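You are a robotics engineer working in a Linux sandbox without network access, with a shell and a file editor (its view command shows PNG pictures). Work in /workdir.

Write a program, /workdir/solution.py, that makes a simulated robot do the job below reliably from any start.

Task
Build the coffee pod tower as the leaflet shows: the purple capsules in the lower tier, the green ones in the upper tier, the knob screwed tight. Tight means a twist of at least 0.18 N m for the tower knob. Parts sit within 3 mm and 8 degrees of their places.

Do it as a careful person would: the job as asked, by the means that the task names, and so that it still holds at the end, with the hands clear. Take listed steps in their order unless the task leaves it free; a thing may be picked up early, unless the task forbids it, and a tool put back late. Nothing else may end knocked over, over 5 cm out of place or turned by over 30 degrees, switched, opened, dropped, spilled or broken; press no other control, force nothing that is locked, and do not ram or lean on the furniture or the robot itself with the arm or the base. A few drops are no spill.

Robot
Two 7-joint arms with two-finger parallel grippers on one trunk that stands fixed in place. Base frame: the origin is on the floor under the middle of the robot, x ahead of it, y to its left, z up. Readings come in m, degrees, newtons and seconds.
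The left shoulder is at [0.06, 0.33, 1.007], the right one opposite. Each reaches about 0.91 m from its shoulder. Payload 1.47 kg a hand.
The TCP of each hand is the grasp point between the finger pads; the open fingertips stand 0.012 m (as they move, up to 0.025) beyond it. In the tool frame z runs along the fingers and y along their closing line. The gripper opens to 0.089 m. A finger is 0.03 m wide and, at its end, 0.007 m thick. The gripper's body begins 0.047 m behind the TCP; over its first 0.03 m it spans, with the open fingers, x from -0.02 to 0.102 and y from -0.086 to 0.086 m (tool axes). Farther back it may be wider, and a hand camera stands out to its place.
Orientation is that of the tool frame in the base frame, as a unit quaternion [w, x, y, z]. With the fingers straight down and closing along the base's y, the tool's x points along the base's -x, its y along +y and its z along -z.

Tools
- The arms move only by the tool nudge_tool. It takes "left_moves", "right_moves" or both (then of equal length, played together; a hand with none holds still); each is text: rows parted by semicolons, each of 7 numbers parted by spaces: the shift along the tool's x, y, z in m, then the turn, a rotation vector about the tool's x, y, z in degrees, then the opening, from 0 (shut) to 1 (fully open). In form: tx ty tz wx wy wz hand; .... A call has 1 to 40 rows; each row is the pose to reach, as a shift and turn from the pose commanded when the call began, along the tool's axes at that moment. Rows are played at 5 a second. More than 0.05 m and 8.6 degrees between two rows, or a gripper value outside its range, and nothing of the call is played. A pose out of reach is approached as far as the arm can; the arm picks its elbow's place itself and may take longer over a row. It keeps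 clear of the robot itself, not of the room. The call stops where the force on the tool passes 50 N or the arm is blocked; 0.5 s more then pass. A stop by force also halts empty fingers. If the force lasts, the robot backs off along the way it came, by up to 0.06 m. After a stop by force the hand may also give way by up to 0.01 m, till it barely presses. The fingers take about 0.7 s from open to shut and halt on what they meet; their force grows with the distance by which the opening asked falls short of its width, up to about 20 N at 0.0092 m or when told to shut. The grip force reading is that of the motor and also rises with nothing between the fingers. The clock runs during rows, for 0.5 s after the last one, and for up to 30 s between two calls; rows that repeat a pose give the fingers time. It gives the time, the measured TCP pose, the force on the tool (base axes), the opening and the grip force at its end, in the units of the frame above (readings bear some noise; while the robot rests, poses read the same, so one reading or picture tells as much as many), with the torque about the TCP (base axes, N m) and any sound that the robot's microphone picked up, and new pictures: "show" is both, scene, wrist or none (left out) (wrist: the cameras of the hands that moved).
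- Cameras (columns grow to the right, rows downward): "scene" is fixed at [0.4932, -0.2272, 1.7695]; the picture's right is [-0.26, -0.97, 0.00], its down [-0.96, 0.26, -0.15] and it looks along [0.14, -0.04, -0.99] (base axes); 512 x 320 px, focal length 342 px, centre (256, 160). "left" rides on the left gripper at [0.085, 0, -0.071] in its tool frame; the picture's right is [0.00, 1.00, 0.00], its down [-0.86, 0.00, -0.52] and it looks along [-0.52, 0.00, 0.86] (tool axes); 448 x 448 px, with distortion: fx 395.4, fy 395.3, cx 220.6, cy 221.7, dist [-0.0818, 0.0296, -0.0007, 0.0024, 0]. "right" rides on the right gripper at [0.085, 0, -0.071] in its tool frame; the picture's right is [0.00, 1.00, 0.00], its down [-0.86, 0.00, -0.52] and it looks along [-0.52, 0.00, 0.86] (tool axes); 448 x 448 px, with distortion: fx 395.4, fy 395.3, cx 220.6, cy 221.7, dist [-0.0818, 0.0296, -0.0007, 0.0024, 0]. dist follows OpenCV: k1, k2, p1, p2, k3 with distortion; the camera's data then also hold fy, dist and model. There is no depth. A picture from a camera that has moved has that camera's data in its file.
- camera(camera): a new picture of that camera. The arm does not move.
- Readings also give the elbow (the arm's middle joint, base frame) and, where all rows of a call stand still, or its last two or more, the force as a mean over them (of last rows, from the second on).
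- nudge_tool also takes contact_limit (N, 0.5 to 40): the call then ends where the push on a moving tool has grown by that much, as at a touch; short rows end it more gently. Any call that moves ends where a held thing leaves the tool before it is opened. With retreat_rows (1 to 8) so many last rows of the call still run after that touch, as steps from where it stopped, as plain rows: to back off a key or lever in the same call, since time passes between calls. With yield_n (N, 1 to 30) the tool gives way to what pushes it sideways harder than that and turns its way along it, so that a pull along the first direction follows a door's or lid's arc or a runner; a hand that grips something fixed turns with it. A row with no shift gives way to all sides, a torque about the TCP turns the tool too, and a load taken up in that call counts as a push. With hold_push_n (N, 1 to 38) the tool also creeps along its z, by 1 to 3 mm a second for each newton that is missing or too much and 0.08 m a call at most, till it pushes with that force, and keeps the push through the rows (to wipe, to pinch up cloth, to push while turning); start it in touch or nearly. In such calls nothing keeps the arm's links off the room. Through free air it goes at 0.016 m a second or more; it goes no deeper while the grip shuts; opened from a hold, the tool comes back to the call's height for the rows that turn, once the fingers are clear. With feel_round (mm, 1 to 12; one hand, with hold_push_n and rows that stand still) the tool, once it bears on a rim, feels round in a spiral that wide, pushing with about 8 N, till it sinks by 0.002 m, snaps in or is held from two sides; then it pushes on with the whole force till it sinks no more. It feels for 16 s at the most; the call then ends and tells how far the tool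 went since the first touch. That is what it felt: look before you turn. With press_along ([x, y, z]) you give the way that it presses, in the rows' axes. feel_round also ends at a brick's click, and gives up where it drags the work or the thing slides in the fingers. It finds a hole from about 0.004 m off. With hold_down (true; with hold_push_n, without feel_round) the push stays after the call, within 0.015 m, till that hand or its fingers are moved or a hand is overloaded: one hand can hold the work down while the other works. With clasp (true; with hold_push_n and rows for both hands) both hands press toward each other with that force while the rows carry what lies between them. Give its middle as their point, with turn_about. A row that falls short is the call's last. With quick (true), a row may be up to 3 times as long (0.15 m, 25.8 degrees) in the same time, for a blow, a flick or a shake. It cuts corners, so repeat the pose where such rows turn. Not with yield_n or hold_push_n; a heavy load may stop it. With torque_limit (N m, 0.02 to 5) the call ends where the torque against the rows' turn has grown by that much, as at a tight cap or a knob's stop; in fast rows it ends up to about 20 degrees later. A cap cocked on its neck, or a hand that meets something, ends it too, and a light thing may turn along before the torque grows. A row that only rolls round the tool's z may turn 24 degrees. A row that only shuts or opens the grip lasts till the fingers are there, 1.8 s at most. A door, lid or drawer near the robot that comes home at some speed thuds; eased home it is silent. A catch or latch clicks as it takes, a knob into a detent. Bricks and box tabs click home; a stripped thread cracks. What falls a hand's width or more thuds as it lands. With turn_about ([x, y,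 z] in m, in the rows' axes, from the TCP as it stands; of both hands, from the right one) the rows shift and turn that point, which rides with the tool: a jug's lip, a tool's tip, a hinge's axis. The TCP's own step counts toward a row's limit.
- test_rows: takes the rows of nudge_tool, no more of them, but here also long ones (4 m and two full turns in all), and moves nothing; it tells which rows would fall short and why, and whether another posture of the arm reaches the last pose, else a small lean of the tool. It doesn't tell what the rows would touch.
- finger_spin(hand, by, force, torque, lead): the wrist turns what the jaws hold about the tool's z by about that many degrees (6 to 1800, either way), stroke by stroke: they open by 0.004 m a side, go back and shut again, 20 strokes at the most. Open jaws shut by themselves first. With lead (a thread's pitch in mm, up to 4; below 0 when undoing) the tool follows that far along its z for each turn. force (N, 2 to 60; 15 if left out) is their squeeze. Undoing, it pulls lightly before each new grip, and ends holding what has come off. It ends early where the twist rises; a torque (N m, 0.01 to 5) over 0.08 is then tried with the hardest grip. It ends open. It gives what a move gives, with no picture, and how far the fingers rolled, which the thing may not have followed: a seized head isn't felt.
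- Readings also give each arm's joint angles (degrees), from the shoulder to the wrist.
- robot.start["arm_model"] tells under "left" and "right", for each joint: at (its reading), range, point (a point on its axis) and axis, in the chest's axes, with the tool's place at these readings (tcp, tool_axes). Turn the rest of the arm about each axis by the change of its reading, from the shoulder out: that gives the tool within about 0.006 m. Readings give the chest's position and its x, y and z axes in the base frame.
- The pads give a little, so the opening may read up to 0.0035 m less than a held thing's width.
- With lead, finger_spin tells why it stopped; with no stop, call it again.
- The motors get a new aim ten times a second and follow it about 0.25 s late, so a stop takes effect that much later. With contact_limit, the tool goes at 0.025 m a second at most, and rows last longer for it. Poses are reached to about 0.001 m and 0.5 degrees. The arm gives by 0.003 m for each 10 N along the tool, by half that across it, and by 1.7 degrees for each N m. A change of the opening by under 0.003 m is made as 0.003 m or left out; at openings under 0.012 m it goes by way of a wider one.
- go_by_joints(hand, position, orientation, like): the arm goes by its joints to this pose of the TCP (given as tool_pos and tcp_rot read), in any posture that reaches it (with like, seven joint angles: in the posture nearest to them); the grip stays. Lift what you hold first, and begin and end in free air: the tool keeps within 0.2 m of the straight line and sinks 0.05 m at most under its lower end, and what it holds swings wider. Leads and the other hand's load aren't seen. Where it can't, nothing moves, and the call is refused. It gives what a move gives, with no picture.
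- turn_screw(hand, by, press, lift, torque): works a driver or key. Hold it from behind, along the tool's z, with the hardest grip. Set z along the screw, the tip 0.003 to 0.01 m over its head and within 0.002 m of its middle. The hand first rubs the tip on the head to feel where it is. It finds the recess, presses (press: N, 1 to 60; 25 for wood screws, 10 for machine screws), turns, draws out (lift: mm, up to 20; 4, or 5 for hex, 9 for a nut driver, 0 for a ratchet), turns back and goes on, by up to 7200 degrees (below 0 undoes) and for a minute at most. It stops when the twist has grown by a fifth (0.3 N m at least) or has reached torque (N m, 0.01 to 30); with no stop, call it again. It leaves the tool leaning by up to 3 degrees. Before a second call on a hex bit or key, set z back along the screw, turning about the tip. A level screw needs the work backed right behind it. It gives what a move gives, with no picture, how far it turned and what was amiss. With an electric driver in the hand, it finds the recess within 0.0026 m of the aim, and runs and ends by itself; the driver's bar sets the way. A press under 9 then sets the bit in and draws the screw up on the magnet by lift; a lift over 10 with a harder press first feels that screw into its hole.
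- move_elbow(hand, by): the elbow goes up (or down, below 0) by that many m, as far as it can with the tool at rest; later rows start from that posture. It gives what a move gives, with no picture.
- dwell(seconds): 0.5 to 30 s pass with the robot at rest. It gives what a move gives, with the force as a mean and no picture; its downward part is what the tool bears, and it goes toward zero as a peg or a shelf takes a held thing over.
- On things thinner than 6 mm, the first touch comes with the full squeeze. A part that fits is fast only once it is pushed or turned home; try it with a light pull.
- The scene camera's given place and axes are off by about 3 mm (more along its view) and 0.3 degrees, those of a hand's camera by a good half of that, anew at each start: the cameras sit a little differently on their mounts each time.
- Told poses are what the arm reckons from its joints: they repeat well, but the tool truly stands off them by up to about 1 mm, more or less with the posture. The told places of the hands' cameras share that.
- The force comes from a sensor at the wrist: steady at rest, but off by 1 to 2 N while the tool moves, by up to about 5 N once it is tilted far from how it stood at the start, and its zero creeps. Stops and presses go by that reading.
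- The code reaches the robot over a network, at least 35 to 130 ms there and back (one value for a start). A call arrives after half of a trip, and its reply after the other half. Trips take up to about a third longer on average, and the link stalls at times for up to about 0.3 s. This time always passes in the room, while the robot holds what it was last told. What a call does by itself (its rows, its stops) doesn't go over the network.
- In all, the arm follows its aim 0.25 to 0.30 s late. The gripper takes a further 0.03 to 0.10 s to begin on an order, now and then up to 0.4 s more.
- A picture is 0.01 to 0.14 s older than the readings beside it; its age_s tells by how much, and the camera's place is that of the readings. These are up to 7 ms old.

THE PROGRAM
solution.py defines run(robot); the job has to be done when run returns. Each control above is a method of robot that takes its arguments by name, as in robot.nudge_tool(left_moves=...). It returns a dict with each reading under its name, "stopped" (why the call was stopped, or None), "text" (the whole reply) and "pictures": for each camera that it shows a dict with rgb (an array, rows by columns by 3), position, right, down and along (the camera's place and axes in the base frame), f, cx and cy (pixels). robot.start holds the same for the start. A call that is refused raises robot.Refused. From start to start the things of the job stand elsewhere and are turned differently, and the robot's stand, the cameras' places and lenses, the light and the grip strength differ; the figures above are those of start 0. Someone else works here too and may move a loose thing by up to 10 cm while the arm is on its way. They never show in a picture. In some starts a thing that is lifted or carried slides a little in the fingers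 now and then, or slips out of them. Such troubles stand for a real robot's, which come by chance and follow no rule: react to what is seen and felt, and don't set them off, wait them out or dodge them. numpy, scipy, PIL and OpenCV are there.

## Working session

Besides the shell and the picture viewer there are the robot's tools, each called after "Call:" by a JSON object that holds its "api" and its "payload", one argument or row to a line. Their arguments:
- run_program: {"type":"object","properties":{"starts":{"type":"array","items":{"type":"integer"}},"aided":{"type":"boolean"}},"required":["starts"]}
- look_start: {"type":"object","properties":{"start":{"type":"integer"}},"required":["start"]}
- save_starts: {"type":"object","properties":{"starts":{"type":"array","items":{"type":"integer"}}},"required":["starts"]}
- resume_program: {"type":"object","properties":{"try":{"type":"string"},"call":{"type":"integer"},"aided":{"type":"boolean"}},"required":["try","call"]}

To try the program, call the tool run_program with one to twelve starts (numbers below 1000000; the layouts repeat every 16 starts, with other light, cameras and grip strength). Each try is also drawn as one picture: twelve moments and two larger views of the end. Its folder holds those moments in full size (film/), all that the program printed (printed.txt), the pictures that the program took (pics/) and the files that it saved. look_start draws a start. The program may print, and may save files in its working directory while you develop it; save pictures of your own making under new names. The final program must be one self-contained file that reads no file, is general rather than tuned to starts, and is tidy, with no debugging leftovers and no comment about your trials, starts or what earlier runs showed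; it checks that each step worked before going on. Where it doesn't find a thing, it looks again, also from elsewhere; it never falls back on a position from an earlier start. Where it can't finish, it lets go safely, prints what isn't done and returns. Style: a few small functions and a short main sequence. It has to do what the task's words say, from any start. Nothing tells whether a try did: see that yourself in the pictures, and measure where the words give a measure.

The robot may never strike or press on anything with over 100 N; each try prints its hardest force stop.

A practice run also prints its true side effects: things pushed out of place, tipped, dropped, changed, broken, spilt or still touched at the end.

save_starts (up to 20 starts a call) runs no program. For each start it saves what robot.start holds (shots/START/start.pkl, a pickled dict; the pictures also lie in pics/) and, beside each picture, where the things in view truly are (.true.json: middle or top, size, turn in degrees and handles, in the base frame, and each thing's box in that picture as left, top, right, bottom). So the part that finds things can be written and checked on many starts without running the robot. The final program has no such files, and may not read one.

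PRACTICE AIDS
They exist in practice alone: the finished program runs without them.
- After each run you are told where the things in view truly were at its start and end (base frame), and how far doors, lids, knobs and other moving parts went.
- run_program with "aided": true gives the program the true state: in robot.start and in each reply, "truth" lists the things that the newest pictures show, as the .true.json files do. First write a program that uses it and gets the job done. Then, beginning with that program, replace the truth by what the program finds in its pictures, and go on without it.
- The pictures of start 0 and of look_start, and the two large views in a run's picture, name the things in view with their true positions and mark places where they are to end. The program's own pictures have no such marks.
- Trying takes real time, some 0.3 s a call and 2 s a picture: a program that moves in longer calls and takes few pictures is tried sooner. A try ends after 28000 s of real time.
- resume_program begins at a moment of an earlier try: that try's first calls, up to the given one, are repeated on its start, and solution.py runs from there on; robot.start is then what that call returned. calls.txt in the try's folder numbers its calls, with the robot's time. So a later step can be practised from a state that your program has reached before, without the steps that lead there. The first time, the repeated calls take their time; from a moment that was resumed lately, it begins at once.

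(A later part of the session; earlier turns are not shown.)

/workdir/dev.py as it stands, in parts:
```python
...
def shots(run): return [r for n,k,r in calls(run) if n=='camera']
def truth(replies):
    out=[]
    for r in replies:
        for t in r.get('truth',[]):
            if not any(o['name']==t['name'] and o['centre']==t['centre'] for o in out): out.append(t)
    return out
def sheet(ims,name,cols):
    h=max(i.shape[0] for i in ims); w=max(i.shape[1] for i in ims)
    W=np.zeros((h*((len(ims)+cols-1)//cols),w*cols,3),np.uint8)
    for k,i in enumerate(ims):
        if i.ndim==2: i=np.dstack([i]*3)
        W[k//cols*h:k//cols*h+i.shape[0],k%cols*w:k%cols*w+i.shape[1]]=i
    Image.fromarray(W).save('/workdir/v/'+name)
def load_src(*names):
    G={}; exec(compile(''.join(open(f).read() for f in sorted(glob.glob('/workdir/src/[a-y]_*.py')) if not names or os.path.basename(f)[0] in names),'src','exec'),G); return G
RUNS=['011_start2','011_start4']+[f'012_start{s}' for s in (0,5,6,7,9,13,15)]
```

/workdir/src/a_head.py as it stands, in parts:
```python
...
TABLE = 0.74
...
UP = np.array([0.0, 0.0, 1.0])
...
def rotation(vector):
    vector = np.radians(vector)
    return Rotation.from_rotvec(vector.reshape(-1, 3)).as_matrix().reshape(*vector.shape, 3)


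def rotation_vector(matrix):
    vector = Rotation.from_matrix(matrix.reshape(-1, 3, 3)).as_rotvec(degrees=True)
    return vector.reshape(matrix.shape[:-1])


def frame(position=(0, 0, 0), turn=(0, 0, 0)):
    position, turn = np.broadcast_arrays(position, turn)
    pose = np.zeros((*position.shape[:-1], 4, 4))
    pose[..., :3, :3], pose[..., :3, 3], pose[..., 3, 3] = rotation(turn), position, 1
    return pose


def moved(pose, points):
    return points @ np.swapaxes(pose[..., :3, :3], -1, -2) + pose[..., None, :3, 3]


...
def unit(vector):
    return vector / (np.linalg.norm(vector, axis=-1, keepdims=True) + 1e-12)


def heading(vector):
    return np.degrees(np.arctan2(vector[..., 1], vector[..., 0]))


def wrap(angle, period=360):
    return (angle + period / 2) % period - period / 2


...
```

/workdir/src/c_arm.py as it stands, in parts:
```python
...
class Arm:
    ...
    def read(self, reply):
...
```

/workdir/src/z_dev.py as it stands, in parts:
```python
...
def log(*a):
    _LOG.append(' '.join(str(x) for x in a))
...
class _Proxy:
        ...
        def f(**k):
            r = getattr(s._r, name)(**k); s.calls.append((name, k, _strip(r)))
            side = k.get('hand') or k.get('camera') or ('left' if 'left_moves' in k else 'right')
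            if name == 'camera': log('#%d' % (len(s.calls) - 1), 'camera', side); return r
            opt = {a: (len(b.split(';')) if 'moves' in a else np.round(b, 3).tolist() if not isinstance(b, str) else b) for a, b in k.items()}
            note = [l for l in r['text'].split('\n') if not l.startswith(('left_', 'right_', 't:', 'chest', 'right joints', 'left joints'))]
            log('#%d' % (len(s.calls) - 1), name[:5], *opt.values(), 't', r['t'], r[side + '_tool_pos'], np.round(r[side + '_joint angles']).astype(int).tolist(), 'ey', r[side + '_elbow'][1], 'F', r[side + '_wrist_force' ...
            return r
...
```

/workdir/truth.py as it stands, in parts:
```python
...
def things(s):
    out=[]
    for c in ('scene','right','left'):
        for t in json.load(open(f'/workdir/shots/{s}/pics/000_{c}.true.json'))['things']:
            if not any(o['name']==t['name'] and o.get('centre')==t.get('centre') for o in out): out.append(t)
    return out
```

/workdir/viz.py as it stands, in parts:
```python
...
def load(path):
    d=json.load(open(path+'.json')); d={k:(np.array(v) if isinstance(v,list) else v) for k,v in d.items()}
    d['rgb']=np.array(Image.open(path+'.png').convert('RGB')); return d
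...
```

View /workdir/v/a.png

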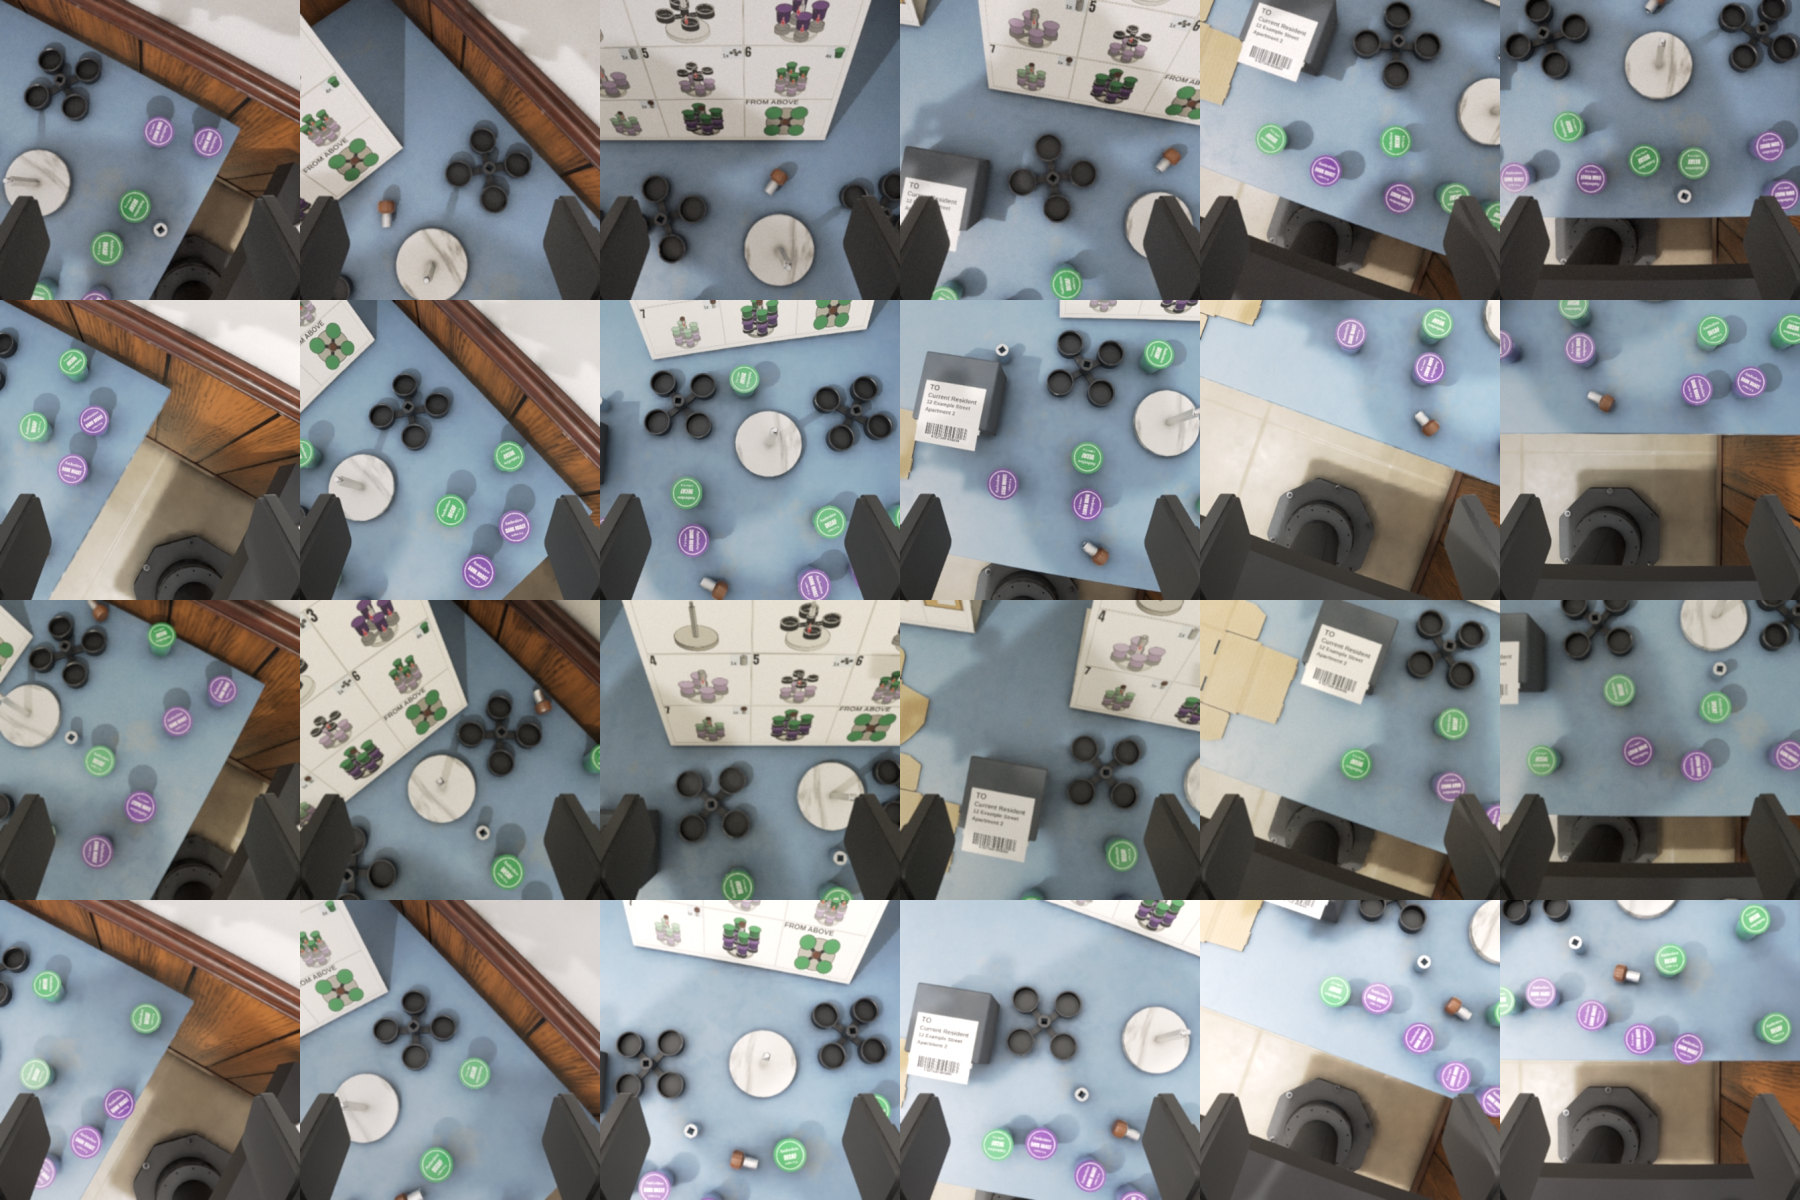

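View /workdir/v/b.png

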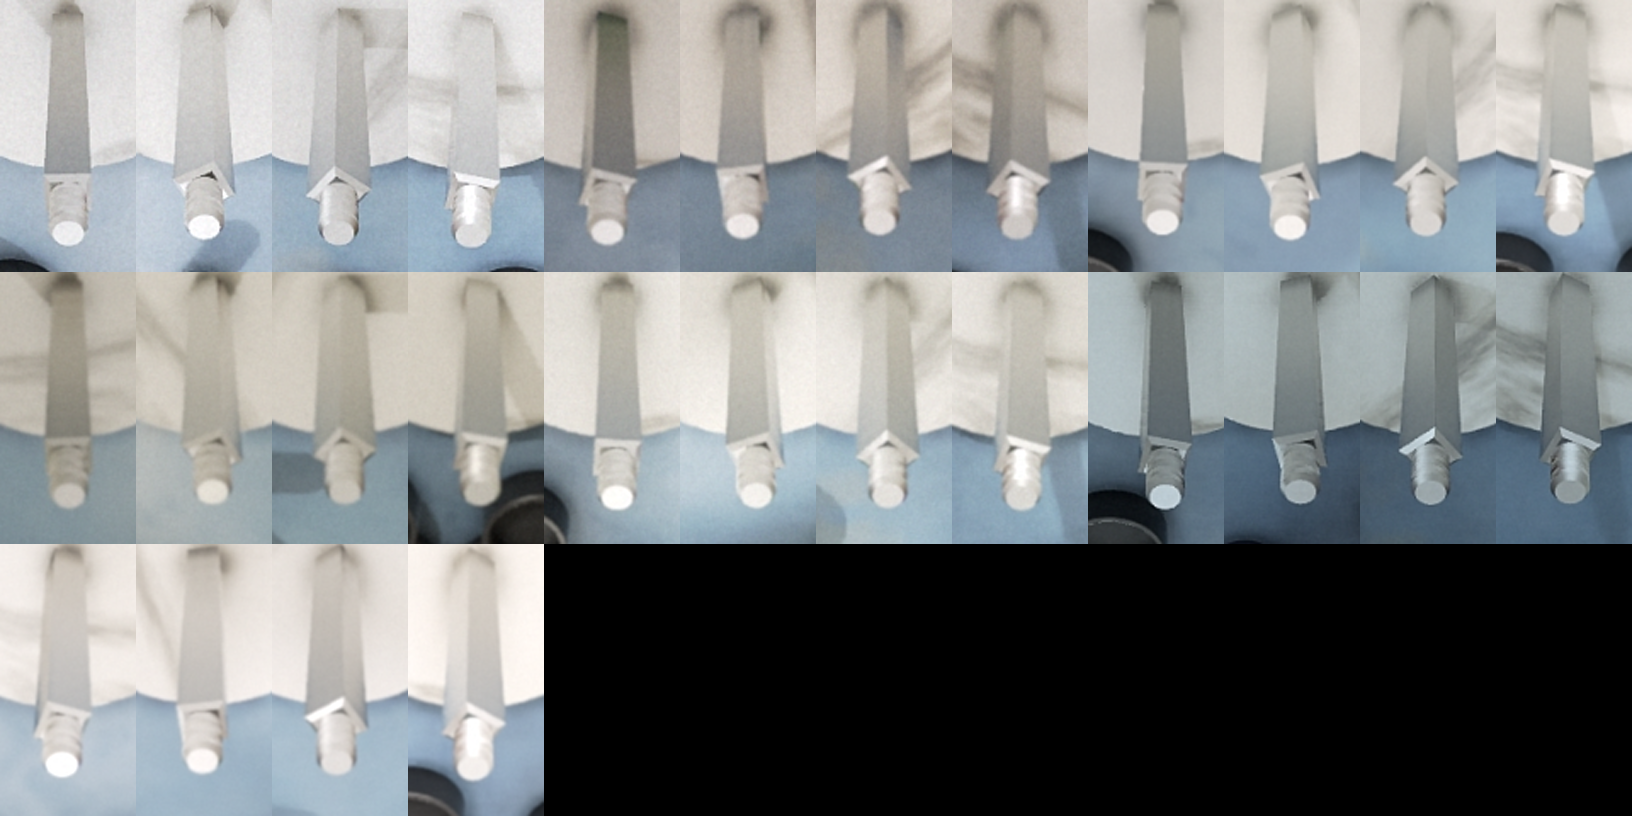

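```bash
cd /workdir && cat > src/b_parts.py <<'EOF'

# ---------------------------------------------------------------- the things, as convex solids

# The colour step from outside a solid to inside it; a step of zero stands for any change.
STEPS = {"dark": (-0.6, -0.6, -0.6), "light": (0.6, 0.6, 0.6), "hole": (-0.6, -0.6, -0.6),
         "brown": (0.7, 0, -0.7), "body": (0, 0, 0), "face": (0, 0, 0), "metal": (0, 0, 0)}


def lathe(tone, *rings, at=(0, 0), sides=32):
    """A solid from (half width, height) rings, in millimetres."""
    angles = (np.arange(sides) + 0.5) * 2 * np.pi / sides
    circle = np.c_[np.cos(angles), np.sin(angles)] / np.cos(np.pi / sides)
    return tone, np.vstack([np.c_[circle * radius + at, np.full(sides, z)] for radius, z in rings]) / 1000


def box(tone, x, y, z, turn=0):
    corners = np.stack(np.meshgrid(x, y, z), -1).reshape(-1, 3) / 1000
    return tone, corners @ rotation(turn * UP).T


CUPS = 54.0 * np.array([(1, 1), (-1, 1), (-1, -1), (1, -1)]) / np.sqrt(2)
CAPSULE = [lathe("body", (17.5, 0), (22, 43)), lathe("face", (25, 45)),
           lathe("light", (21.6, 45)), lathe("dark", (20.2, 45))]


@dataclass(eq=False)
class Kind:
    name: str
    solids: list
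    colour: str           # the layer of a picture in which it stands out ...
    pattern: list         # ... as these (value, solid), seen from above
    level: float          # ... at this height over the table
    turns: tuple = (0,)   # turns to try, where it isn't round
    width: float = 0.0    # between the fingers
    hold: float = 0.0     # where the fingertips go on its axis
    lying: tuple = ()     # on its side: the height of its origin and the rise of its axis

    @property
    def height(self):
        return max(corners[:, 2].max() for _, corners in self.solids)


BASE = Kind("base", [lathe("body", (58, 0), (58, 14)), lathe("face", (58, 14)),
                     *[lathe("metal", (5, low), (5, high), sides=4) for low, high in ((14, 44), (44, 76), (76, 104))],
                     lathe("light", (5, 104), (4, 105), sides=4), lathe("metal", (3.8, 105), (3.8, 116))],
            "red", [(1, lathe("", (58, 0)))], 0.014)
TIER = Kind("tier", [*[box("dark", (-40, 40), (-4, 4), (0, 8), turn) for turn in (45, 135)],
                     *[lathe("dark", (22, 0), (22, 16), at=cup) for cup in CUPS],
                     lathe("dark", (11, 0), (11, 30)), lathe("face", (11, 30)), lathe("hole", (5.5, 30), sides=4)],
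            "grey", [(-1, lathe("", (22, 0), at=cup)) for cup in CUPS] + [(-1, lathe("", (14, 0)))], 0.012,
            tuple(range(0, 90, 10)), 0.022, 0.019)
SPACER = Kind("spacer", [lathe("metal", (11, 0), (11, 32)), lathe("face", (11, 32)), lathe("hole", (5.5, 32), sides=4)],
              "red", [(1, lathe("", (11, 0))), (-1, lathe("", (6, 0)))], 0.032, (0, 30, 60), 0.022, 0.020, (0.011, 0))
KNOB = Kind("knob", [lathe("metal", (8, 0), (8, 23)), lathe("brown", (9, 23), (15, 29), (15, 40), (12, 43))],
            "brown", [(1, lathe("", (13, 0)))], 0.022, (0,), 0.030, 0.025, (0.015, 0))
PURPLE, GREEN = (Kind(f"{colour} capsule", CAPSULE, colour, [(1, lathe("", (25, 0)))], 0.040,
                      (0,), 0.050, 0.030, (0.0173, 9.5)) for colour in ("purple", "green"))
LEAFLET = Kind("leaflet", [("light", np.array([(z * 0.7 + back, y, z) for y in (-0.21, 0.21) for back in (0, 0.003)
                                               for z in (low, low + 0.0265)])) for low in np.arange(10) * 0.0265],
               "red", [(1, box("", (0, 30), (-210, 210), (0,)))], 0.004, tuple(range(-40, 41, 4)))
FEEDER = Kind("label feeder", [box("dark", (-59, 59), (-60, 60), (0, 75)), box("light", (-83.5, 11.5), (-47.5, 47.5), (75,))],
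              "red", [(-0.5, box("", (-59, 59), (-60, 60), (0,))), (1, box("", (-83.5, 11.5), (-47.5, 47.5), (0,)))],
              0.075, tuple(range(0, 360, 10)))


@dataclass(eq=False)
class Thing:
    kind: Kind
    pose: np.ndarray
    support: float = 0.0  # the share of its outline that the pictures bear out

    @property
    def solids(self):
        return [(tone, moved(self.pose, corners)) for tone, corners in self.kind.solids]

    @property
    def middle(self):
        return self.pose @ frame(UP * self.kind.height / 2)

    @property
    def tilt(self):
        return np.degrees(np.arccos(np.clip(self.pose[2, 2], -1, 1)))

EOF
cat > src/b_sight.py <<'EOF'

# ---------------------------------------------------------------- seeing

CELL = 0.002
MAP_CORNER, MAP_SHAPE = np.array([0.1, -0.8]), (550, 750)


def cells(points):
    """Places on the table map, as (column, row)."""
    return ((points[..., :2] - MAP_CORNER) / CELL)[..., ::-1]


def paint(canvas, pixels, value):
    hull = cv2.convexHull(np.round(pixels * 16).astype(np.int32))
    return cv2.fillConvexPoly(canvas, hull, float(value), shift=4)


class View:
    """A new picture from a hand's camera, freed of distortion."""

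    def __init__(self, arm):
        picture = arm.robot.camera(camera=arm.side)["pictures"][arm.side]
        self.arm, self.tool, self.gap = arm, arm.tool, arm.width / 2
        self.told = np.eye(4)
        self.told[:3] = np.array([picture[key] for key in ("right", "down", "along", "position")]).T
        self.lens = np.array([[picture["f"], 0, picture["cx"]], [0, picture["fy"], picture["cy"]], [0, 0, 1]])
        rgb = cv2.undistort(picture["rgb"].astype(np.float32), self.lens, np.array(picture["dist"]))
        self.rgb = cv2.GaussianBlur(rgb, (0, 0), 0.8)
        self.free = np.ones(rgb.shape[:2], np.uint8)
        for corners in hand_boxes(arm.width)[:6]:
            paint(self.free, self.project(moved(self.tool, corners)), 0)
        self.free = cv2.erode(self.free, np.ones((7, 7)), borderValue=0)
        self.hidden = []

    @property
    def camera(self):
        return self.told @ self.arm.mount

    def project(self, points, motion=np.eye(4), slip=np.eye(4)):
        pixels = moved(np.linalg.inv(self.camera @ slip) @ motion, points) @ self.lens.T
        return pixels[..., :2] / np.maximum(pixels[..., 2:], 0.01)

    def layer(self, colour):
        red, green, blue = np.log(self.rgb + 25).transpose(2, 0, 1)
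        if colour in ("red", "grey"):
            light = red if colour == "red" else green
            return light - np.median(light[self.free > 0])
        tints = {"purple": np.minimum(red, blue) - green, "green": green - np.maximum(red, blue),
                 "brown": np.minimum(red - green, (red - blue) / 2), "blue": (blue - red) / 2}
        return np.clip(tints[colour], 0, 0.25) * 3


def table_map(views, colour, level):
    """The mean of the views' layers, laid on a level plane; and where any of them shows it."""
    total, count = np.zeros((2, *MAP_SHAPE), np.float32)
    plane = np.array([[0, CELL, MAP_CORNER[0]], [CELL, 0, MAP_CORNER[1]], [0, 0, TABLE + level], [0, 0, 1]])
    for view in views:
        warp = view.lens @ (np.linalg.inv(view.camera) @ plane)[:3]
        seen = cv2.warpPerspective(np.dstack([view.layer(colour) * view.free, view.free]), warp, MAP_SHAPE[::-1],
                                   flags=cv2.INTER_LINEAR | cv2.WARP_INVERSE_MAP)
        total += seen[..., 0]
        count += seen[..., 1]
    return total / np.maximum(count, 1), count > 0


def outline(view, solids):
    """Points on the visible edges of the solids, with their normals in the picture and their colour steps."""
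    eye = view.camera[2, 3]
    edges, hulls = [], []
    for index, (tone, corners) in enumerate(sorted(solids, key=lambda s: -round(eye - s[1][:, 2].max(), 4)) + view.hidden):
        pixels = view.project(corners)
        first = cv2.convexHull(pixels.astype(np.float32), returnPoints=False)[:, 0]
        second = np.roll(first, -1)
        sides = pixels[second] - pixels[first]
        normals = unit(sides[:, ::-1] * (1, -1))
        hulls.append((index, tone, pixels[first], normals))
        if index < len(solids):
            ends = np.r_[0, np.cumsum(np.linalg.norm(sides, axis=1))]
            side, share = np.divmod(np.interp(np.arange(1, ends[-1], max(3, ends[-1] / 150)), ends, range(len(ends))), 1)
            side = side.astype(int)
            points = corners[first[side]] + (corners[second[side]] - corners[first[side]]) * share[:, None]
            edges.append((points, normals[side], np.full(len(side), index), np.full(len(side), tone, "U8")))
    points, normals, owners, tones = map(np.concatenate, zip(*edges))
    pixels = view.project(points)
    inside = ((pixels > 6) & (pixels < np.array(view.free.shape[::-1]) - 7)).all(axis=1)
    between = abs(moved(np.linalg.inv(view.tool), points)[:, 1]) < view.gap + 0.002
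    keep = inside & (between | (view.free[tuple((pixels * inside[:, None]).astype(int).T[::-1])] > 0))
    for index, tone, corners, outward in hulls:
        depth = (pixels @ outward.T - (corners * outward).sum(axis=1)).max(axis=1)
        keep &= (depth > 0.7) | (owners == index) | ((owners > index) & (tones != tone))
    return points[keep], normals[keep], np.array([STEPS[tone] for tone in tones[keep]]).reshape(-1, 3)


def find_edges(view, pixels, normals, steps, reach):
    """How far along each normal the picture has such an edge, and how strong that is."""
    offsets = np.arange(-reach - 1, reach + 1.1, 0.5)
    places = (pixels[:, None] + normals[:, None] * offsets[:, None]).astype(np.float32)
    profile = cv2.remap(view.rgb, places, None, cv2.INTER_LINEAR, borderMode=cv2.BORDER_REPLICATE)
    change, offsets = (profile[:, :-4] - profile[:, 4:]) / 2, offsets[2:-2]
    strength = np.where(steps.any(axis=1)[:, None], (change * steps[:, None]).sum(-1), np.linalg.norm(change, axis=-1))
    peaks = (strength >= np.roll(strength, 1, 1)) & (strength >= np.roll(strength, -1, 1)) & (abs(offsets) < reach)
    best = (peaks * np.sqrt(np.maximum(strength, 0)) * (1 - 0.6 * (offsets / reach) ** 2)).argmax(axis=1)
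    before, peak, after = (strength[np.arange(len(best)), (best + k) % len(offsets)] for k in (-1, 0, 1))
    shift = 0.25 * (after - before) / np.maximum(2 * peak - before - after, 1e-3)
    return offsets[best] + np.clip(shift, -0.25, 0.25), np.clip(peak / 3 - 0.5, 0, 1) * (best > 0)


def fit(views, things, spread, pivot=None, reaches=(10, 7, 5, 3, 3), mount_spread=(0,) * 6):
    """Shifts and turns the things together till their outlines lie on the pictures' edges.

    spread is the expected error along and about the pivot's axes. With mount_spread, the camera's
    place on its hand is corrected too.
    """
    pivot = frame(things[0].middle[:3, 3]) if pivot is None else pivot
    spread, change = np.r_[spread, mount_spread], np.zeros(12)
    solids = [solid for thing in things for solid in thing.solids]
    for reach in reaches:
        trials = (change + np.vstack([np.zeros(12), np.eye(12) / 100])) * spread
        nudges = frame(trials[:, 6:9], trials[:, 9:])
        motions = pivot @ frame(trials[:, :3], trials[:, 3:6]) @ np.linalg.inv(pivot)
        found = [(np.zeros((1, 12)), [0], [0])]
        for view in views:
            seen_as = view.camera @ np.linalg.inv(view.camera @ nudges[0]) @ motions[0]
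            points, normals, steps = outline(view, [(tone, moved(seen_as, corners)) for tone, corners in solids])
            if len(points) > 10:
                pixels = view.project(moved(np.linalg.inv(seen_as), points), motions, nudges)
                found.append((((pixels[1:] - pixels[0]) * normals).sum(-1).T * 100,
                              *find_edges(view, pixels[0], normals, steps, reach)))
        slopes, misses, weights = map(np.concatenate, zip(*found))
        step = np.zeros(12)
        for _ in range(4):
            left = misses - slopes @ step
            weighted = slopes.T * weights / (1 + (3 * left / reach) ** 2) ** 2 * min(1, 100 / len(weights))
            step = np.linalg.solve(weighted @ slopes + np.eye(12), weighted @ misses - change)
        change += step
    change *= spread
    views[0].arm.mount = views[0].arm.mount @ frame(change[6:9], change[9:])
    motion = pivot @ frame(change[:3], change[3:6]) @ np.linalg.inv(pivot)
    support = (weights * np.exp(-(left / 1.5) ** 2)).sum() / max(len(weights), 40)
    return [Thing(thing.kind, motion @ thing.pose, support) for thing in things]


ON_TABLE = (0.01, 0.01, 0, 0, 0, 20)


def best_fit(views, guesses, spread=ON_TABLE, pivot=None):
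    return max((fit(views, [guess], spread, pivot)[0] for guess in guesses), key=lambda thing: thing.support)


def candidates(views, kind, count):
    """The places, with a turn, where the table map looks most like the kind's pattern."""
    layer, seen = table_map(views, kind.colour, kind.level)
    layer += 0.04 * (-1.0) ** np.add.outer(*map(np.arange, MAP_SHAPE)).astype(np.float32)
    scores = []
    for turn in kind.turns:
        shapes = [(value, moved(frame(turn=turn * UP), corners)[:, 1::-1] / CELL) for value, (_, corners) in kind.pattern]
        half = int(max(abs(pixels).max() for _, pixels in shapes)) + 6
        pattern = np.zeros((2 * half + 1,) * 2, np.float32)
        for value, pixels in shapes:
            paint(pattern, pixels + half, value)
        mask = cv2.dilate(np.float32(pattern != 0), cv2.getStructuringElement(cv2.MORPH_ELLIPSE, (11, 11)))
        mask /= mask.sum()
        pattern = (pattern - (pattern * mask).sum()) * mask
        variance = cv2.filter2D(layer ** 2, -1, mask) - cv2.filter2D(layer, -1, mask) ** 2
        scores.append(cv2.filter2D(layer, -1, pattern) / np.sqrt(variance * (pattern ** 2 / (mask + 1e-9)).sum()) * seen)
    score = np.max(scores, axis=0)
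    peaks = np.argwhere((score == ndimage.maximum_filter(score, 21)) & (score > 0.3))
    peaks = sorted(map(tuple, peaks), key=lambda peak: -score[peak])[:count]
    return [(score[peak], frame((*(MAP_CORNER + np.array(peak) * CELL), TABLE),
                                UP * kind.turns[np.argmax([each[peak] for each in scores])])) for peak in peaks]

EOF
cat > src/b_hand.py <<'EOF'

def fingertip(width):
    """How far the fingertips stand beyond the TCP."""
    return np.interp(width, (0.03, 0.05, 0.062, 0.089), (0.025, 0.023, 0.0207, 0.013))


def hand_boxes(width):
    """The hand at an opening, as boxes in the tool's frame; the first six are its fingers."""
    gap, tip, knuckle = width * 500, fingertip(width) * 1000, 54 + width * 370
    fingers = [((-15, 15), (gap, gap + 7), (tip - 12, tip)), ((-15, 15), (gap, gap + 11), (tip - 30, tip - 12)),
               ((-15, 15), (gap, gap + 24), (tip - 60, tip - 30))]
    boxes = [(x, np.multiply(y, side), z) for x, y, z in fingers for side in (-1, 1)]
    boxes += [((-16, 16), (-knuckle, knuckle), (-80, -45)), ((-22, 22), (-52, 52), (-80, -45)),
              ((-38, 38), (-52, 52), (-180, -80)), ((-58, -34), (-18, 18), (-120, -80)),
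              ((70, 112), (-17, 17), (-102, -61)), ((37, 75), (-10, 10), (-125, -90))]
    return [box("", *sides)[1] for sides in boxes]

EOF
cat >> dev.py <<'EOF'
import types
def view(G,r,arm=None,cam='right',w=None):
    rob=types.SimpleNamespace(start={**START,**r},camera=lambda camera:r)
    A=G['Arm'](rob,cam)
    if w: A.width=w
    v=G['View'](A)
    if arm is not None: v.arm=arm
    return v
START=pickle.load(open('/workdir/shots/0/start.pkl','rb'))
def views(G,S):
    V=[view(G,r) for r in S]
    for v in V: v.arm=V[0].arm
    return V
NAMES={'base':'BASE','tier':'TIER','purple':'PURPLE','green':'GREEN','spacer':'SPACER','knob':'KNOB','tower leaflet':'LEAFLET','feeder':'FEEDER'}
def overlay(G,v,things,size=400,pad=12,gamma=1):
    P,N,St=G['outline'](v,[s for t in things for s in t.solids]); uv=v.project(P)
    allp=v.project(np.vstack([c for t in things for _,c in t.solids])).clip(0,448)
    m=(allp.min(0)+allp.max(0))/2; h=(allp.max(0)-allp.min(0)).max()/2+pad; S=size/2/h
    im=cv2.warpAffine((255*(v.rgb.clip(0,255)/255)**gamma).astype(np.uint8),np.array([[S,0,(h-m[0])*S],[0,S,(h-m[1])*S]]),(size,size),flags=cv2.INTER_CUBIC)
    if len(P):
        off,w=G['find_edges'](v,uv,N,St,3)
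        for p,o,ww in zip((uv-m+h)*S,off,w): cv2.circle(im,tuple(np.round(p*16).astype(int)),20,(0,255,0) if abs(o)<1.2 and ww>0.5 else (255,0,0),-1,cv2.LINE_AA,4)
    return im
EOF
cat > t.py <<'EOF'
from dev import *
import time
G=load_src(); globals().update({k:v for k,v in G.items() if k[0]!='_' and k not in('views','view')})
for run in RUNS:
    S=shots(run); V=views(G,S[:6]); T=truth(S); t0=time.time(); out=[]
    for key,K in NAMES.items():
        K=G[K]; tr=[t for t in T if key in t['name']]
        C=candidates(V,K,len(tr)+3); s=''
        for sc,P in C:
            d=min([np.linalg.norm(P[:2,3]+(P[:2,0]*0.0935 if K is LEAFLET else 0)-t['centre'][:2]) for t in tr]+[9])
            s+=' %.2f'%sc+('(%d)'%(d*1000) if d<0.03 else '')
        out.append(key[:4]+s)
    print(run[4:],'%.1fs'%(time.time()-t0),' | '.join(out))
EOF
python3 t.py
```

```text
start2 3.7s base 0.87(1) 0.61 0.57 0.54 | tier 0.65(1) 0.58(2) 0.45 0.35 0.32 | purp 0.88(0) 0.86(2) 0.86(1) 0.86(2) 0.56 0.40 0.38 | gree 0.93(1) 0.93(1) 0.91(1) 0.89(0) 0.53 0.47 0.44 | spac 0.67 0.62(1) 0.61 0.42 | knob 0.74(12) 0.58 0.55 0.55 | towe 0.50 0.46 0.43 0.43 | feed 0.79(1) 0.74 0.74 0.73
start4 3.6s base 0.87(1) 0.58 0.56 0.50 | tier 0.65(2) 0.60(2) 0.42 0.34 0.34 | purp 0.90(4) 0.89(3) 0.89(4) 0.88(3) 0.57 0.37 0.35 | gree 0.92(3) 0.91(2) 0.89(2) 0.88(5) 0.48 0.46 0.46 | spac 0.62 0.62(3) 0.61 0.36 | knob 0.80(8) 0.66 0.57 0.51 | towe 0.39 0.38 0.37 0.35 | feed 0.80 0.79 0.77 0.75
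start0 3.7s base 0.89(4) 0.58 0.54 0.53 | tier 0.64(2) 0.62(2) 0.45 0.37 0.36 | purp 0.89(1) 0.89(3) 0.88(1) 0.88(1) 0.37 | gree 0.92(1) 0.90(2) 0.89(1) 0.81(2) 0.54 0.47 0.47 | spac 0.72(3) 0.58 0.46 0.32 | knob 0.88(8) 0.75 0.55 0.52 | towe 0.42 0.42 0.39 0.39 | feed 0.88 0.82(0) 0.76 0.74
start5 3.7s base 0.86(0) 0.52 0.51 0.51 | tier 0.63(1) 0.60(1) 0.38 0.36 0.35 | purp 0.89(2) 0.89(2) 0.89(3) 0.87(1) 0.48 0.45 0.32 | gree 0.92(1) 0.92(2) 0.91(1) 0.91(2) 0.45 0.42 0.41 | spac 0.64 0.60(1) 0.52 0.49 | knob 0.90(9) 0.65 0.61 0.54 | towe 0.51 0.45 0.44 0.41 | feed 0.76 0.75 0.75 0.74
start6 3.9s base 0.89(1) 0.56 0.55 0.55 | tier 0.65(1) 0.54(2) 0.32 0.31 | purp 0.90(1) 0.89(1) 0.89(2) 0.84(1) 0.34 | gree 0.93(2) 0.92(1) 0.92(2) 0.91(0) 0.53 0.51 0.45 | spac 0.52 0.51(0) 0.47 0.38 | knob 0.87(13) 0.77 0.62 0.50 | towe 0.44(5) 0.43 0.43 0.42 | feed 0.86 0.78 0.77 0.77
start7 4.1s base 0.89(2) 0.57 0.54 0.54 | tier 0.66(0) 0.61(0) 0.33 0.32 0.32 | purp 0.89(0) 0.88(1) 0.87(0) 0.85(1) 0.48 0.40 0.32 | gree 0.93(1) 0.92(1) 0.92(0) 0.85(1) 0.49 0.45 0.38 | spac 0.64 0.62(1) 0.50 0.44 | knob 0.81(13) 0.66 0.62 0.57 | towe 0.50 0.48 0.47 0.47 | feed 0.80 0.80(1) 0.77 0.74
start9 4.1s base 0.89(2) 0.57 0.55 0.51 | tier 0.68(0) 0.59(0) 0.41 0.37 0.31 | purp 0.88(2) 0.87(0) 0.86(1) 0.86(1) 0.36 0.32 0.32 | gree 0.92(0) 0.92(0) 0.91(1) 0.89(0) 0.49 0.48 0.48 | spac 0.62(1) 0.53 0.51 0.46 | knob 0.84(13) 0.72 0.54 0.52 | towe 0.46 0.43 0.42(3) 0.41 | feed 0.84 0.78(0) 0.77 0.77
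start13 3.9s base 0.89(2) 0.56 0.52 0.51 | tier 0.68(1) 0.59(3) 0.35 0.33 0.32 | purp 0.79(0) 0.79(1) 0.78(1) 0.76(2) 0.44 0.30 | gree 0.92(1) 0.92(2) 0.90(2) 0.88(1) 0.51 0.51 0.50 | spac 0.69(1) 0.61 0.56 0.37 | knob 0.82(10) 0.55 0.54 0.51 | towe 0.45 0.42 0.39 0.39 | feed 0.81 0.78(1) 0.78 0.77
start15 3.7s base 0.84(1) 0.54 0.54 0.51 | tier 0.68(2) 0.52(4) 0.37 0.33 0.30 | purp 0.91(2) 0.90(3) 0.89(3) 0.89(3) 0.37 | gree 0.93(1) 0.92(2) 0.89(2) 0.86(2) 0.47 0.47 0.46 | spac 0.65(3) 0.53 0.50 0.37 | knob 0.84(15) 0.71 0.54 0.53 | towe 0.49 0.43 0.41 0.41(2) | feed 0.81 0.78 0.77 0.76(2)
```

```bash
cd /workdir && python3 - <<'EOF'
s=open('src/b_parts.py').read()
s=s.replace('''"red", [(1, lathe("", (58, 0)))], 0.014)''','''"red", [lathe(0, (68, 0)), lathe(1, (58, 0))], 0.014)''')
s=s.replace('''"grey", [(-1, lathe("", (22, 0), at=cup)) for cup in CUPS] + [(-1, lathe("", (14, 0)))], 0.012,''','''"grey", [lathe(0, (80, 0)), lathe(-1, (14, 0)), *[lathe(-1, (22, 0), at=cup) for cup in CUPS]], 0.012,''')
s=s.replace('''[(1, lathe("", (11, 0))), (-1, lathe("", (6, 0)))]''','''[lathe(0, (18, 0)), lathe(1, (11, 0)), lathe(-2, (6, 0))]''')
s=s.replace('''[(1, lathe("", (13, 0)))]''','''[lathe(0, (26, 0)), lathe(1, (13, 0))]''')
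s=s.replace('''[(1, lathe("", (25, 0)))]''','''[lathe(0, (35, 0)), lathe(1, (25, 0))]''')
s=s.replace('''[(1, box("", (0, 30), (-210, 210), (0,)))], 0.004, tuple(range(-40, 41, 4)))''','''[box(0, (-12, 12), (-250, 250), 0), box(1, (0, 12), (-210, 210), 0)], 0.004, tuple(range(-30, 31, 2)))''')
s=s.replace('''[(-0.5, box("", (-59, 59), (-60, 60), (0,))), (1, box("", (-83.5, 11.5), (-47.5, 47.5), (0,)))]''','''[box(0, (-95, 70), (-72, 72), 0), box(-1, (-59, 59), (-60, 60), 0), box(1, (-83.5, 11.5), (-47.5, 47.5), 0)]''')
s=s.replace("these (value, solid), seen from above","these flat solids, each with its value")
open('src/b_parts.py','w').write(s)
s=open('src/b_sight.py').read()
a=s.index("        shapes = [(value"); b=s.index("        mask /= mask.sum()")
s=s[:a]+'''        shapes = [(value, (corners @ rotation(turn * UP).T)[:, 1::-1] / CELL) for value, corners in kind.pattern]
        half = int(abs(shapes[0][1]).max()) + 1
        pattern, mask = np.zeros((2, 2 * half + 1, 2 * half + 1), np.float32)
        for value, pixels in shapes:
            paint(pattern, pixels + half, value)
            paint(mask, pixels + half, 1)
'''+s[b:]
open('src/b_sight.py','w').write(s)
EOF
python3 t.py | sed 's/base.*| tier/tier/; s/| purp.*| spac/| spac/'
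cat > t2.py <<'EOF'
from dev import *
import time
G=load_src(); globals().update({k:v for k,v in G.items() if k[0]!='_' and k not in('views','view')})
ims=[]
for run in RUNS[2:]:
    S=shots(run); V=views(G,S); T=truth(S); t0=time.time(); tb=[t for t in T if 'base' in t['name']][0]
    b=Thing(BASE,candidates(V[:6],BASE,1)[0][1])
    b=fit(V,[b],(0.01,0.01,0,0,0,0),mount_spread=(0.002,0.002,0.002,0.2,0.2,0.2))[0]
    F=[fit(V[6:],[Thing(BASE,b.pose@frame(turn=UP*a))],(0.001,0.001,0,0,0,10),reaches=(3,3,2,2))[0] for a in range(0,90,15)]
    b=max(F,key=lambda t:t.support)
    b=fit(V,[b],(0.01,0.01,0,0,0,5),reaches=(3,3,2,2),mount_spread=(0.002,0.002,0.002,0.2,0.2,0.2))[0]
    M=V[0].arm.mount
    print(run[4:],'%.1fs'%(time.time()-t0),'err',np.round((b.pose[:2,3]-tb['centre'][:2])*1000,1),'yaw %.1f'%wrap(heading(b.pose[:3,0])-tb['yaw'],90),'mount',np.round(M[:3,3]*1000,1),np.round(rotation_vector(M[:3,:3]),2),' '.join('%.2f/%d'%(f.support,wrap(heading(f.pose[:3,0])-tb['yaw'],90)) for f in F))
    ims+=[overlay(G,V[8],[b],440)]
sheet(ims,'a.png',4)
EOF
python3 t2.py
```

```text
start2 4.5s tier 0.70(1) 0.65(2) 0.46 0.41 0.39 | spac 0.70 0.64 0.58 0.57 | knob 0.75(12) 0.59 0.57 0.51 | towe 0.82(3) 0.75 0.72 0.66 | feed 0.76(1) 0.71 0.70 0.69
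start4 4.4s tier 0.71(2) 0.65(2) 0.47 0.45 0.43 | spac 0.69 0.66 0.53 0.50 | knob 0.82(8) 0.67 0.55 0.49 | towe 0.82(1) 0.66 0.60 0.57 | feed 0.76 0.73 0.71 0.71
start0 4.2s tier 0.71(2) 0.69(2) 0.47 0.45 0.39 | spac 0.72(3) 0.63 0.52 0.46 | knob 0.89(8) 0.76 0.56 0.50 | towe 0.89(3) 0.58 0.46 0.46 | feed 0.85 0.77(0) 0.69 0.69
start5 4.3s tier 0.69(1) 0.68(1) 0.46 0.46 0.40 | spac 0.66 0.65 0.56 0.54 | knob 0.91(9) 0.66 0.63 0.52 | towe 0.77(3) 0.72 0.70 0.64 | feed 0.71 0.71 0.71 0.70
start6 4.5s tier 0.71(1) 0.63(2) 0.40 0.38 0.35 | spac 0.58 0.55 0.54 0.50(0) | knob 0.88(13) 0.78 0.61 0.49 | towe 0.87(5) 0.50 0.48 0.46 | feed 0.84 0.73 0.72 0.71
start7 4.3s tier 0.71(0) 0.67(0) 0.43 0.36 0.36 | spac 0.66 0.62 0.54 0.53 | knob 0.82(13) 0.63 0.62 0.57 | towe 0.75(2) 0.74 0.71 0.70 | feed 0.79(1) 0.76 0.71 0.70
start9 4.6s tier 0.73(0) 0.67(0) 0.41 0.41 0.41 | spac 0.65 0.65(1) 0.59 0.56 | knob 0.85(13) 0.73 0.54 0.50 | towe 0.78(2) 0.58 0.53 0.53 | feed 0.82 0.73(0) 0.72 0.72
start13 4.6s tier 0.73(1) 0.67(3) 0.41 0.38 0.36 | spac 0.70 0.65 0.63(1) 0.52 | knob 0.83(10) 0.56 0.50 0.46 | towe 0.82(2) 0.67 0.62 0.56 | feed 0.77 0.74 0.73(1) 0.72
start15 4.7s tier 0.73(2) 0.59(2) 0.47 0.36 0.35 | spac 0.59(3) 0.58 0.56 0.52 | knob 0.86(15) 0.72 0.54 0.51 | towe 0.81(6) 0.58 0.53 0.52 | feed 0.78 0.73 0.72 0.71
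start0 0.5s err [ 0.4 -0.3] yaw 1.4 mount [ 1.  -1.5 -2.3] [0.05 0.14 0.01] 0.72/1 0.64/19 0.64/32 0.59/-41 0.63/-24 0.68/-8
start5 0.5s err [-0.2 -0.3] yaw -0.6 mount [ 0.9  0.5 -0.9] [0.18 0.12 0.07] 0.65/11 0.62/26 0.60/43 0.61/-32 0.65/-16 0.72/0
start6 0.5s err [-0.5  0. ] yaw 1.3 mount [ 0.3  0.9 -1.1] [ 0.2  -0.07 -0.17] 0.71/1 0.65/15 0.61/32 0.62/-44 0.59/-27 0.64/-10
start7 0.4s err [0.7 0.5] yaw 0.9 mount [-0.8  0.9 -3.7] [0.16 0.06 0.13] 0.69/1 0.60/18 0.59/32 0.55/-41 0.59/-24 0.64/-10
start9 0.4s err [ 0.3 -0.3] yaw -0.1 mount [-0.3 -0.1 -4. ] [ 0.11  0.18 -0.03] 0.70/0 0.64/15 0.60/30 0.61/44 0.58/-30 0.64/-11
start13 0.4s err [-0.7 -0.5] yaw 0.5 mount [-0.2  1.1 -4. ] [ 0.09 -0.   -0.32] 0.73/0 0.65/17 0.62/33 0.62/-39 0.64/-26 0.70/-6
start15 0.4s err [1.  0.7] yaw -2.3 mount [ 0.4  1.3 -2. ] [0.18 0.17 0.06] 0.65/12 0.62/29 0.60/42 0.62/-28 0.66/-14 0.73/-2
```

```bash
cd /workdir && cat >> dev.py <<'EOF'
def calibrated(G,run):
    S=shots(run); V=views(G,S); T=truth(S); Thing,fit,BASE,frame,UP=(G[k] for k in('Thing','fit','BASE','frame','UP'))
    b=Thing(BASE,G['candidates'](V[:6],BASE,1)[0][1]); ms=(0.002,0.002,0.002,0.2,0.2,0.2)
    b=fit(V,[b],(0.01,0.01,0,0,0,0),mount_spread=ms)[0]
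    b=max([fit(V[6:],[Thing(BASE,b.pose@frame(turn=UP*a))],(0.001,0.001,0,0,0,10),reaches=(3,3,2,2))[0] for a in range(0,90,15)],key=lambda t:t.support)
    return V,T,fit(V,[b],(0.01,0.01,0,0,0,5),reaches=(3,3,2,2),mount_spread=ms)[0]
EOF
cat > t.py <<'EOF'
from dev import *
import time
G=load_src(); globals().update({k:v for k,v in G.items() if k[0]!='_' and k not in('views','view')})
ims=[]
def rest(K,P):
    if K is KNOB: return [Thing(K,P@frame(UP*0.015,UP*a)@frame(turn=(0,90,0))@frame(-UP*0.033)) for a in range(0,360,30)]
    if K is SPACER: return [Thing(K,P@frame(turn=UP*a)) for a in (0,30,60)]
    return [Thing(K,P)]
for run in RUNS:
    V,T,b=calibrated(G,run); t0=time.time(); out=[]
    for key,K in NAMES.items():
        K=G[K]; tr=[t for t in T if key in t['name']]
        if K in(BASE,GREEN): continue
        C=candidates(V[:6],K,len(tr)+(7 if K in (SPACER,FEEDER) else 2)); s=''; F=[]
        for sc,P in C:
            f=best_fit(V[:6],rest(K,P)); P=f.middle if K is not FEEDER else f.pose
            d=min([(np.linalg.norm(P[:2,3]+(P[:2,0]*0.0935 if K is LEAFLET else 0)-t['centre'][:2]),wrap(heading(f.pose[:3,2 if K is KNOB else 0])-t['yaw'],90 if K is not KNOB else 360)) for t in tr]+[(9,0)])
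            s+=' %d'%(f.support*100)+('(%.1f'%(d[0]*1000)+(',%d)'%d[1] if K is not PURPLE else ')') if d[0]<0.03 else '')
            if d[0]<0.03: F.append(f)
        out.append(key[:4]+s)
        if run in RUNS[2:6:3] and F:
            v=min(V[:6],key=lambda v:np.abs(v.project(F[0].middle[:3,3][None])[0]-(224,180)).max()); ims.append(overlay(G,v,F[:1],380))
    if run in RUNS[2:6:3]: ims+=[overlay(G,V[8],[b],380)]
    print(run[4:],'%.1fs'%(time.time()-t0),' | '.join(out))
sheet(ims,'a.png',5)
EOF
python3 t.py
```

```text
start2 6.2s tier 60(0.9,0) 54(0.2,0) 31 27 | purp 55(0.3) 45(2.0) 65(0.8) 74(1.3) 23 19 | spac 77 70 11 37 26 77(0.3,-1) 24 24 | knob 49(2.0,177) 27 33 | towe 67(2.5,0) 47 28 | feed 53(0.4,0) 19 16 14 27 14 18 12
start4 5.9s tier 57(1.4,0) 55(1.8,0) 17 34 | purp 53(1.4) 50(2.1) 66(1.8) 48(1.9) 31 30 | spac 74 71 34 23 56(2.0,0) 14 41 58 | knob 63(1.3,-179) 30 29 | towe 69(1.9,0) 54 29 | feed 36 8 8 1 3 7 16 70(2.2,0)
start0 6.1s tier 72(0.7,0) 59(0.6,0) 31 41 | purp 70(0.8) 65(0.8) 60(1.0) 63(1.3) 30 32 | spac 81(0.3,1) 75 72 21 43 30 23 19 | knob 55(0.4,-177) 31 24 | towe 89(2.0,0) 26 61 | feed 41 66(1.3,0) 42 16 11 23 13 40
start5 6.0s tier 56(0.5,0) 54(0.5,0) 18 27 | purp 66(1.3) 54(1.4) 33(2.8) 43(2.7) 31 24 | spac 28 74 62 37 36 24 29 20 | knob 68(0.3,179) 26 30 | towe 73(1.6,0) 49 31 | feed 8 11 7 7 5 15 20 19
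start6 6.1s tier 67(0.8,0) 62(0.8,0) 15 13 | purp 46(0.4) 60(0.7) 57(0.4) 46(1.3) 25 32 | spac 74 79 48 79(0.9,2) 46 44 52 39 | knob 54(0.9,178) 35 35 | towe 83(4.7,0) 24 46 | feed 36 9 7 6 7 4 64(0.6,0) 11
start7 6.1s tier 60(1.1,0) 50(1.3,0) 15 9 | purp 46(1.0) 47(1.7) 48(0.5) 37(2.1) 18 25 | spac 67 37 67 19 21 16 77(0.7,0) 41 | knob 71(2.7,172) 29 27 | towe 61(0.5,0) 47 49 | feed 57(1.2,0) 14 14 16 14 14 13 35
start9 6.1s tier 62(0.9,0) 52(1.7,0) 38 31 | purp 50(0.6) 51(1.1) 68(0.8) 49(0.6) 32 25 | spac 84(1.6,4) 44 75 76 48 18 43 14 | knob 56(1.4,-179) 30 17 | towe 79(4.3,0) 27 47 | feed 40 65(1.4,0) 7 9 3 3 12 22
start13 5.8s tier 58(0.5,0) 53(0.8,0) 21 17 | purp 62(0.9) 44(0.7) 46(0.4) 43(0.9) 33 22 | spac 71 57(0.4,-2) 68 34 35 44 32 43 | knob 58(1.8,176) 22 29 | towe 66(1.1,0) 53 29 | feed 31 14 69(0.4,0) 9 1 6 5 11
start15 5.7s tier 64(2.1,0) 57(1.3,0) 15 12 | purp 62(2.2) 56(2.2) 55(2.2) 59(1.1) 24 | spac 75 77 78(1.9,0) 38 25 38 33 42 | knob 52(0.9,-177) 29 16 | towe 80(1.8,0) 28 28 | feed 34 8 10 3 0 64(1.2,0) 21 20
```

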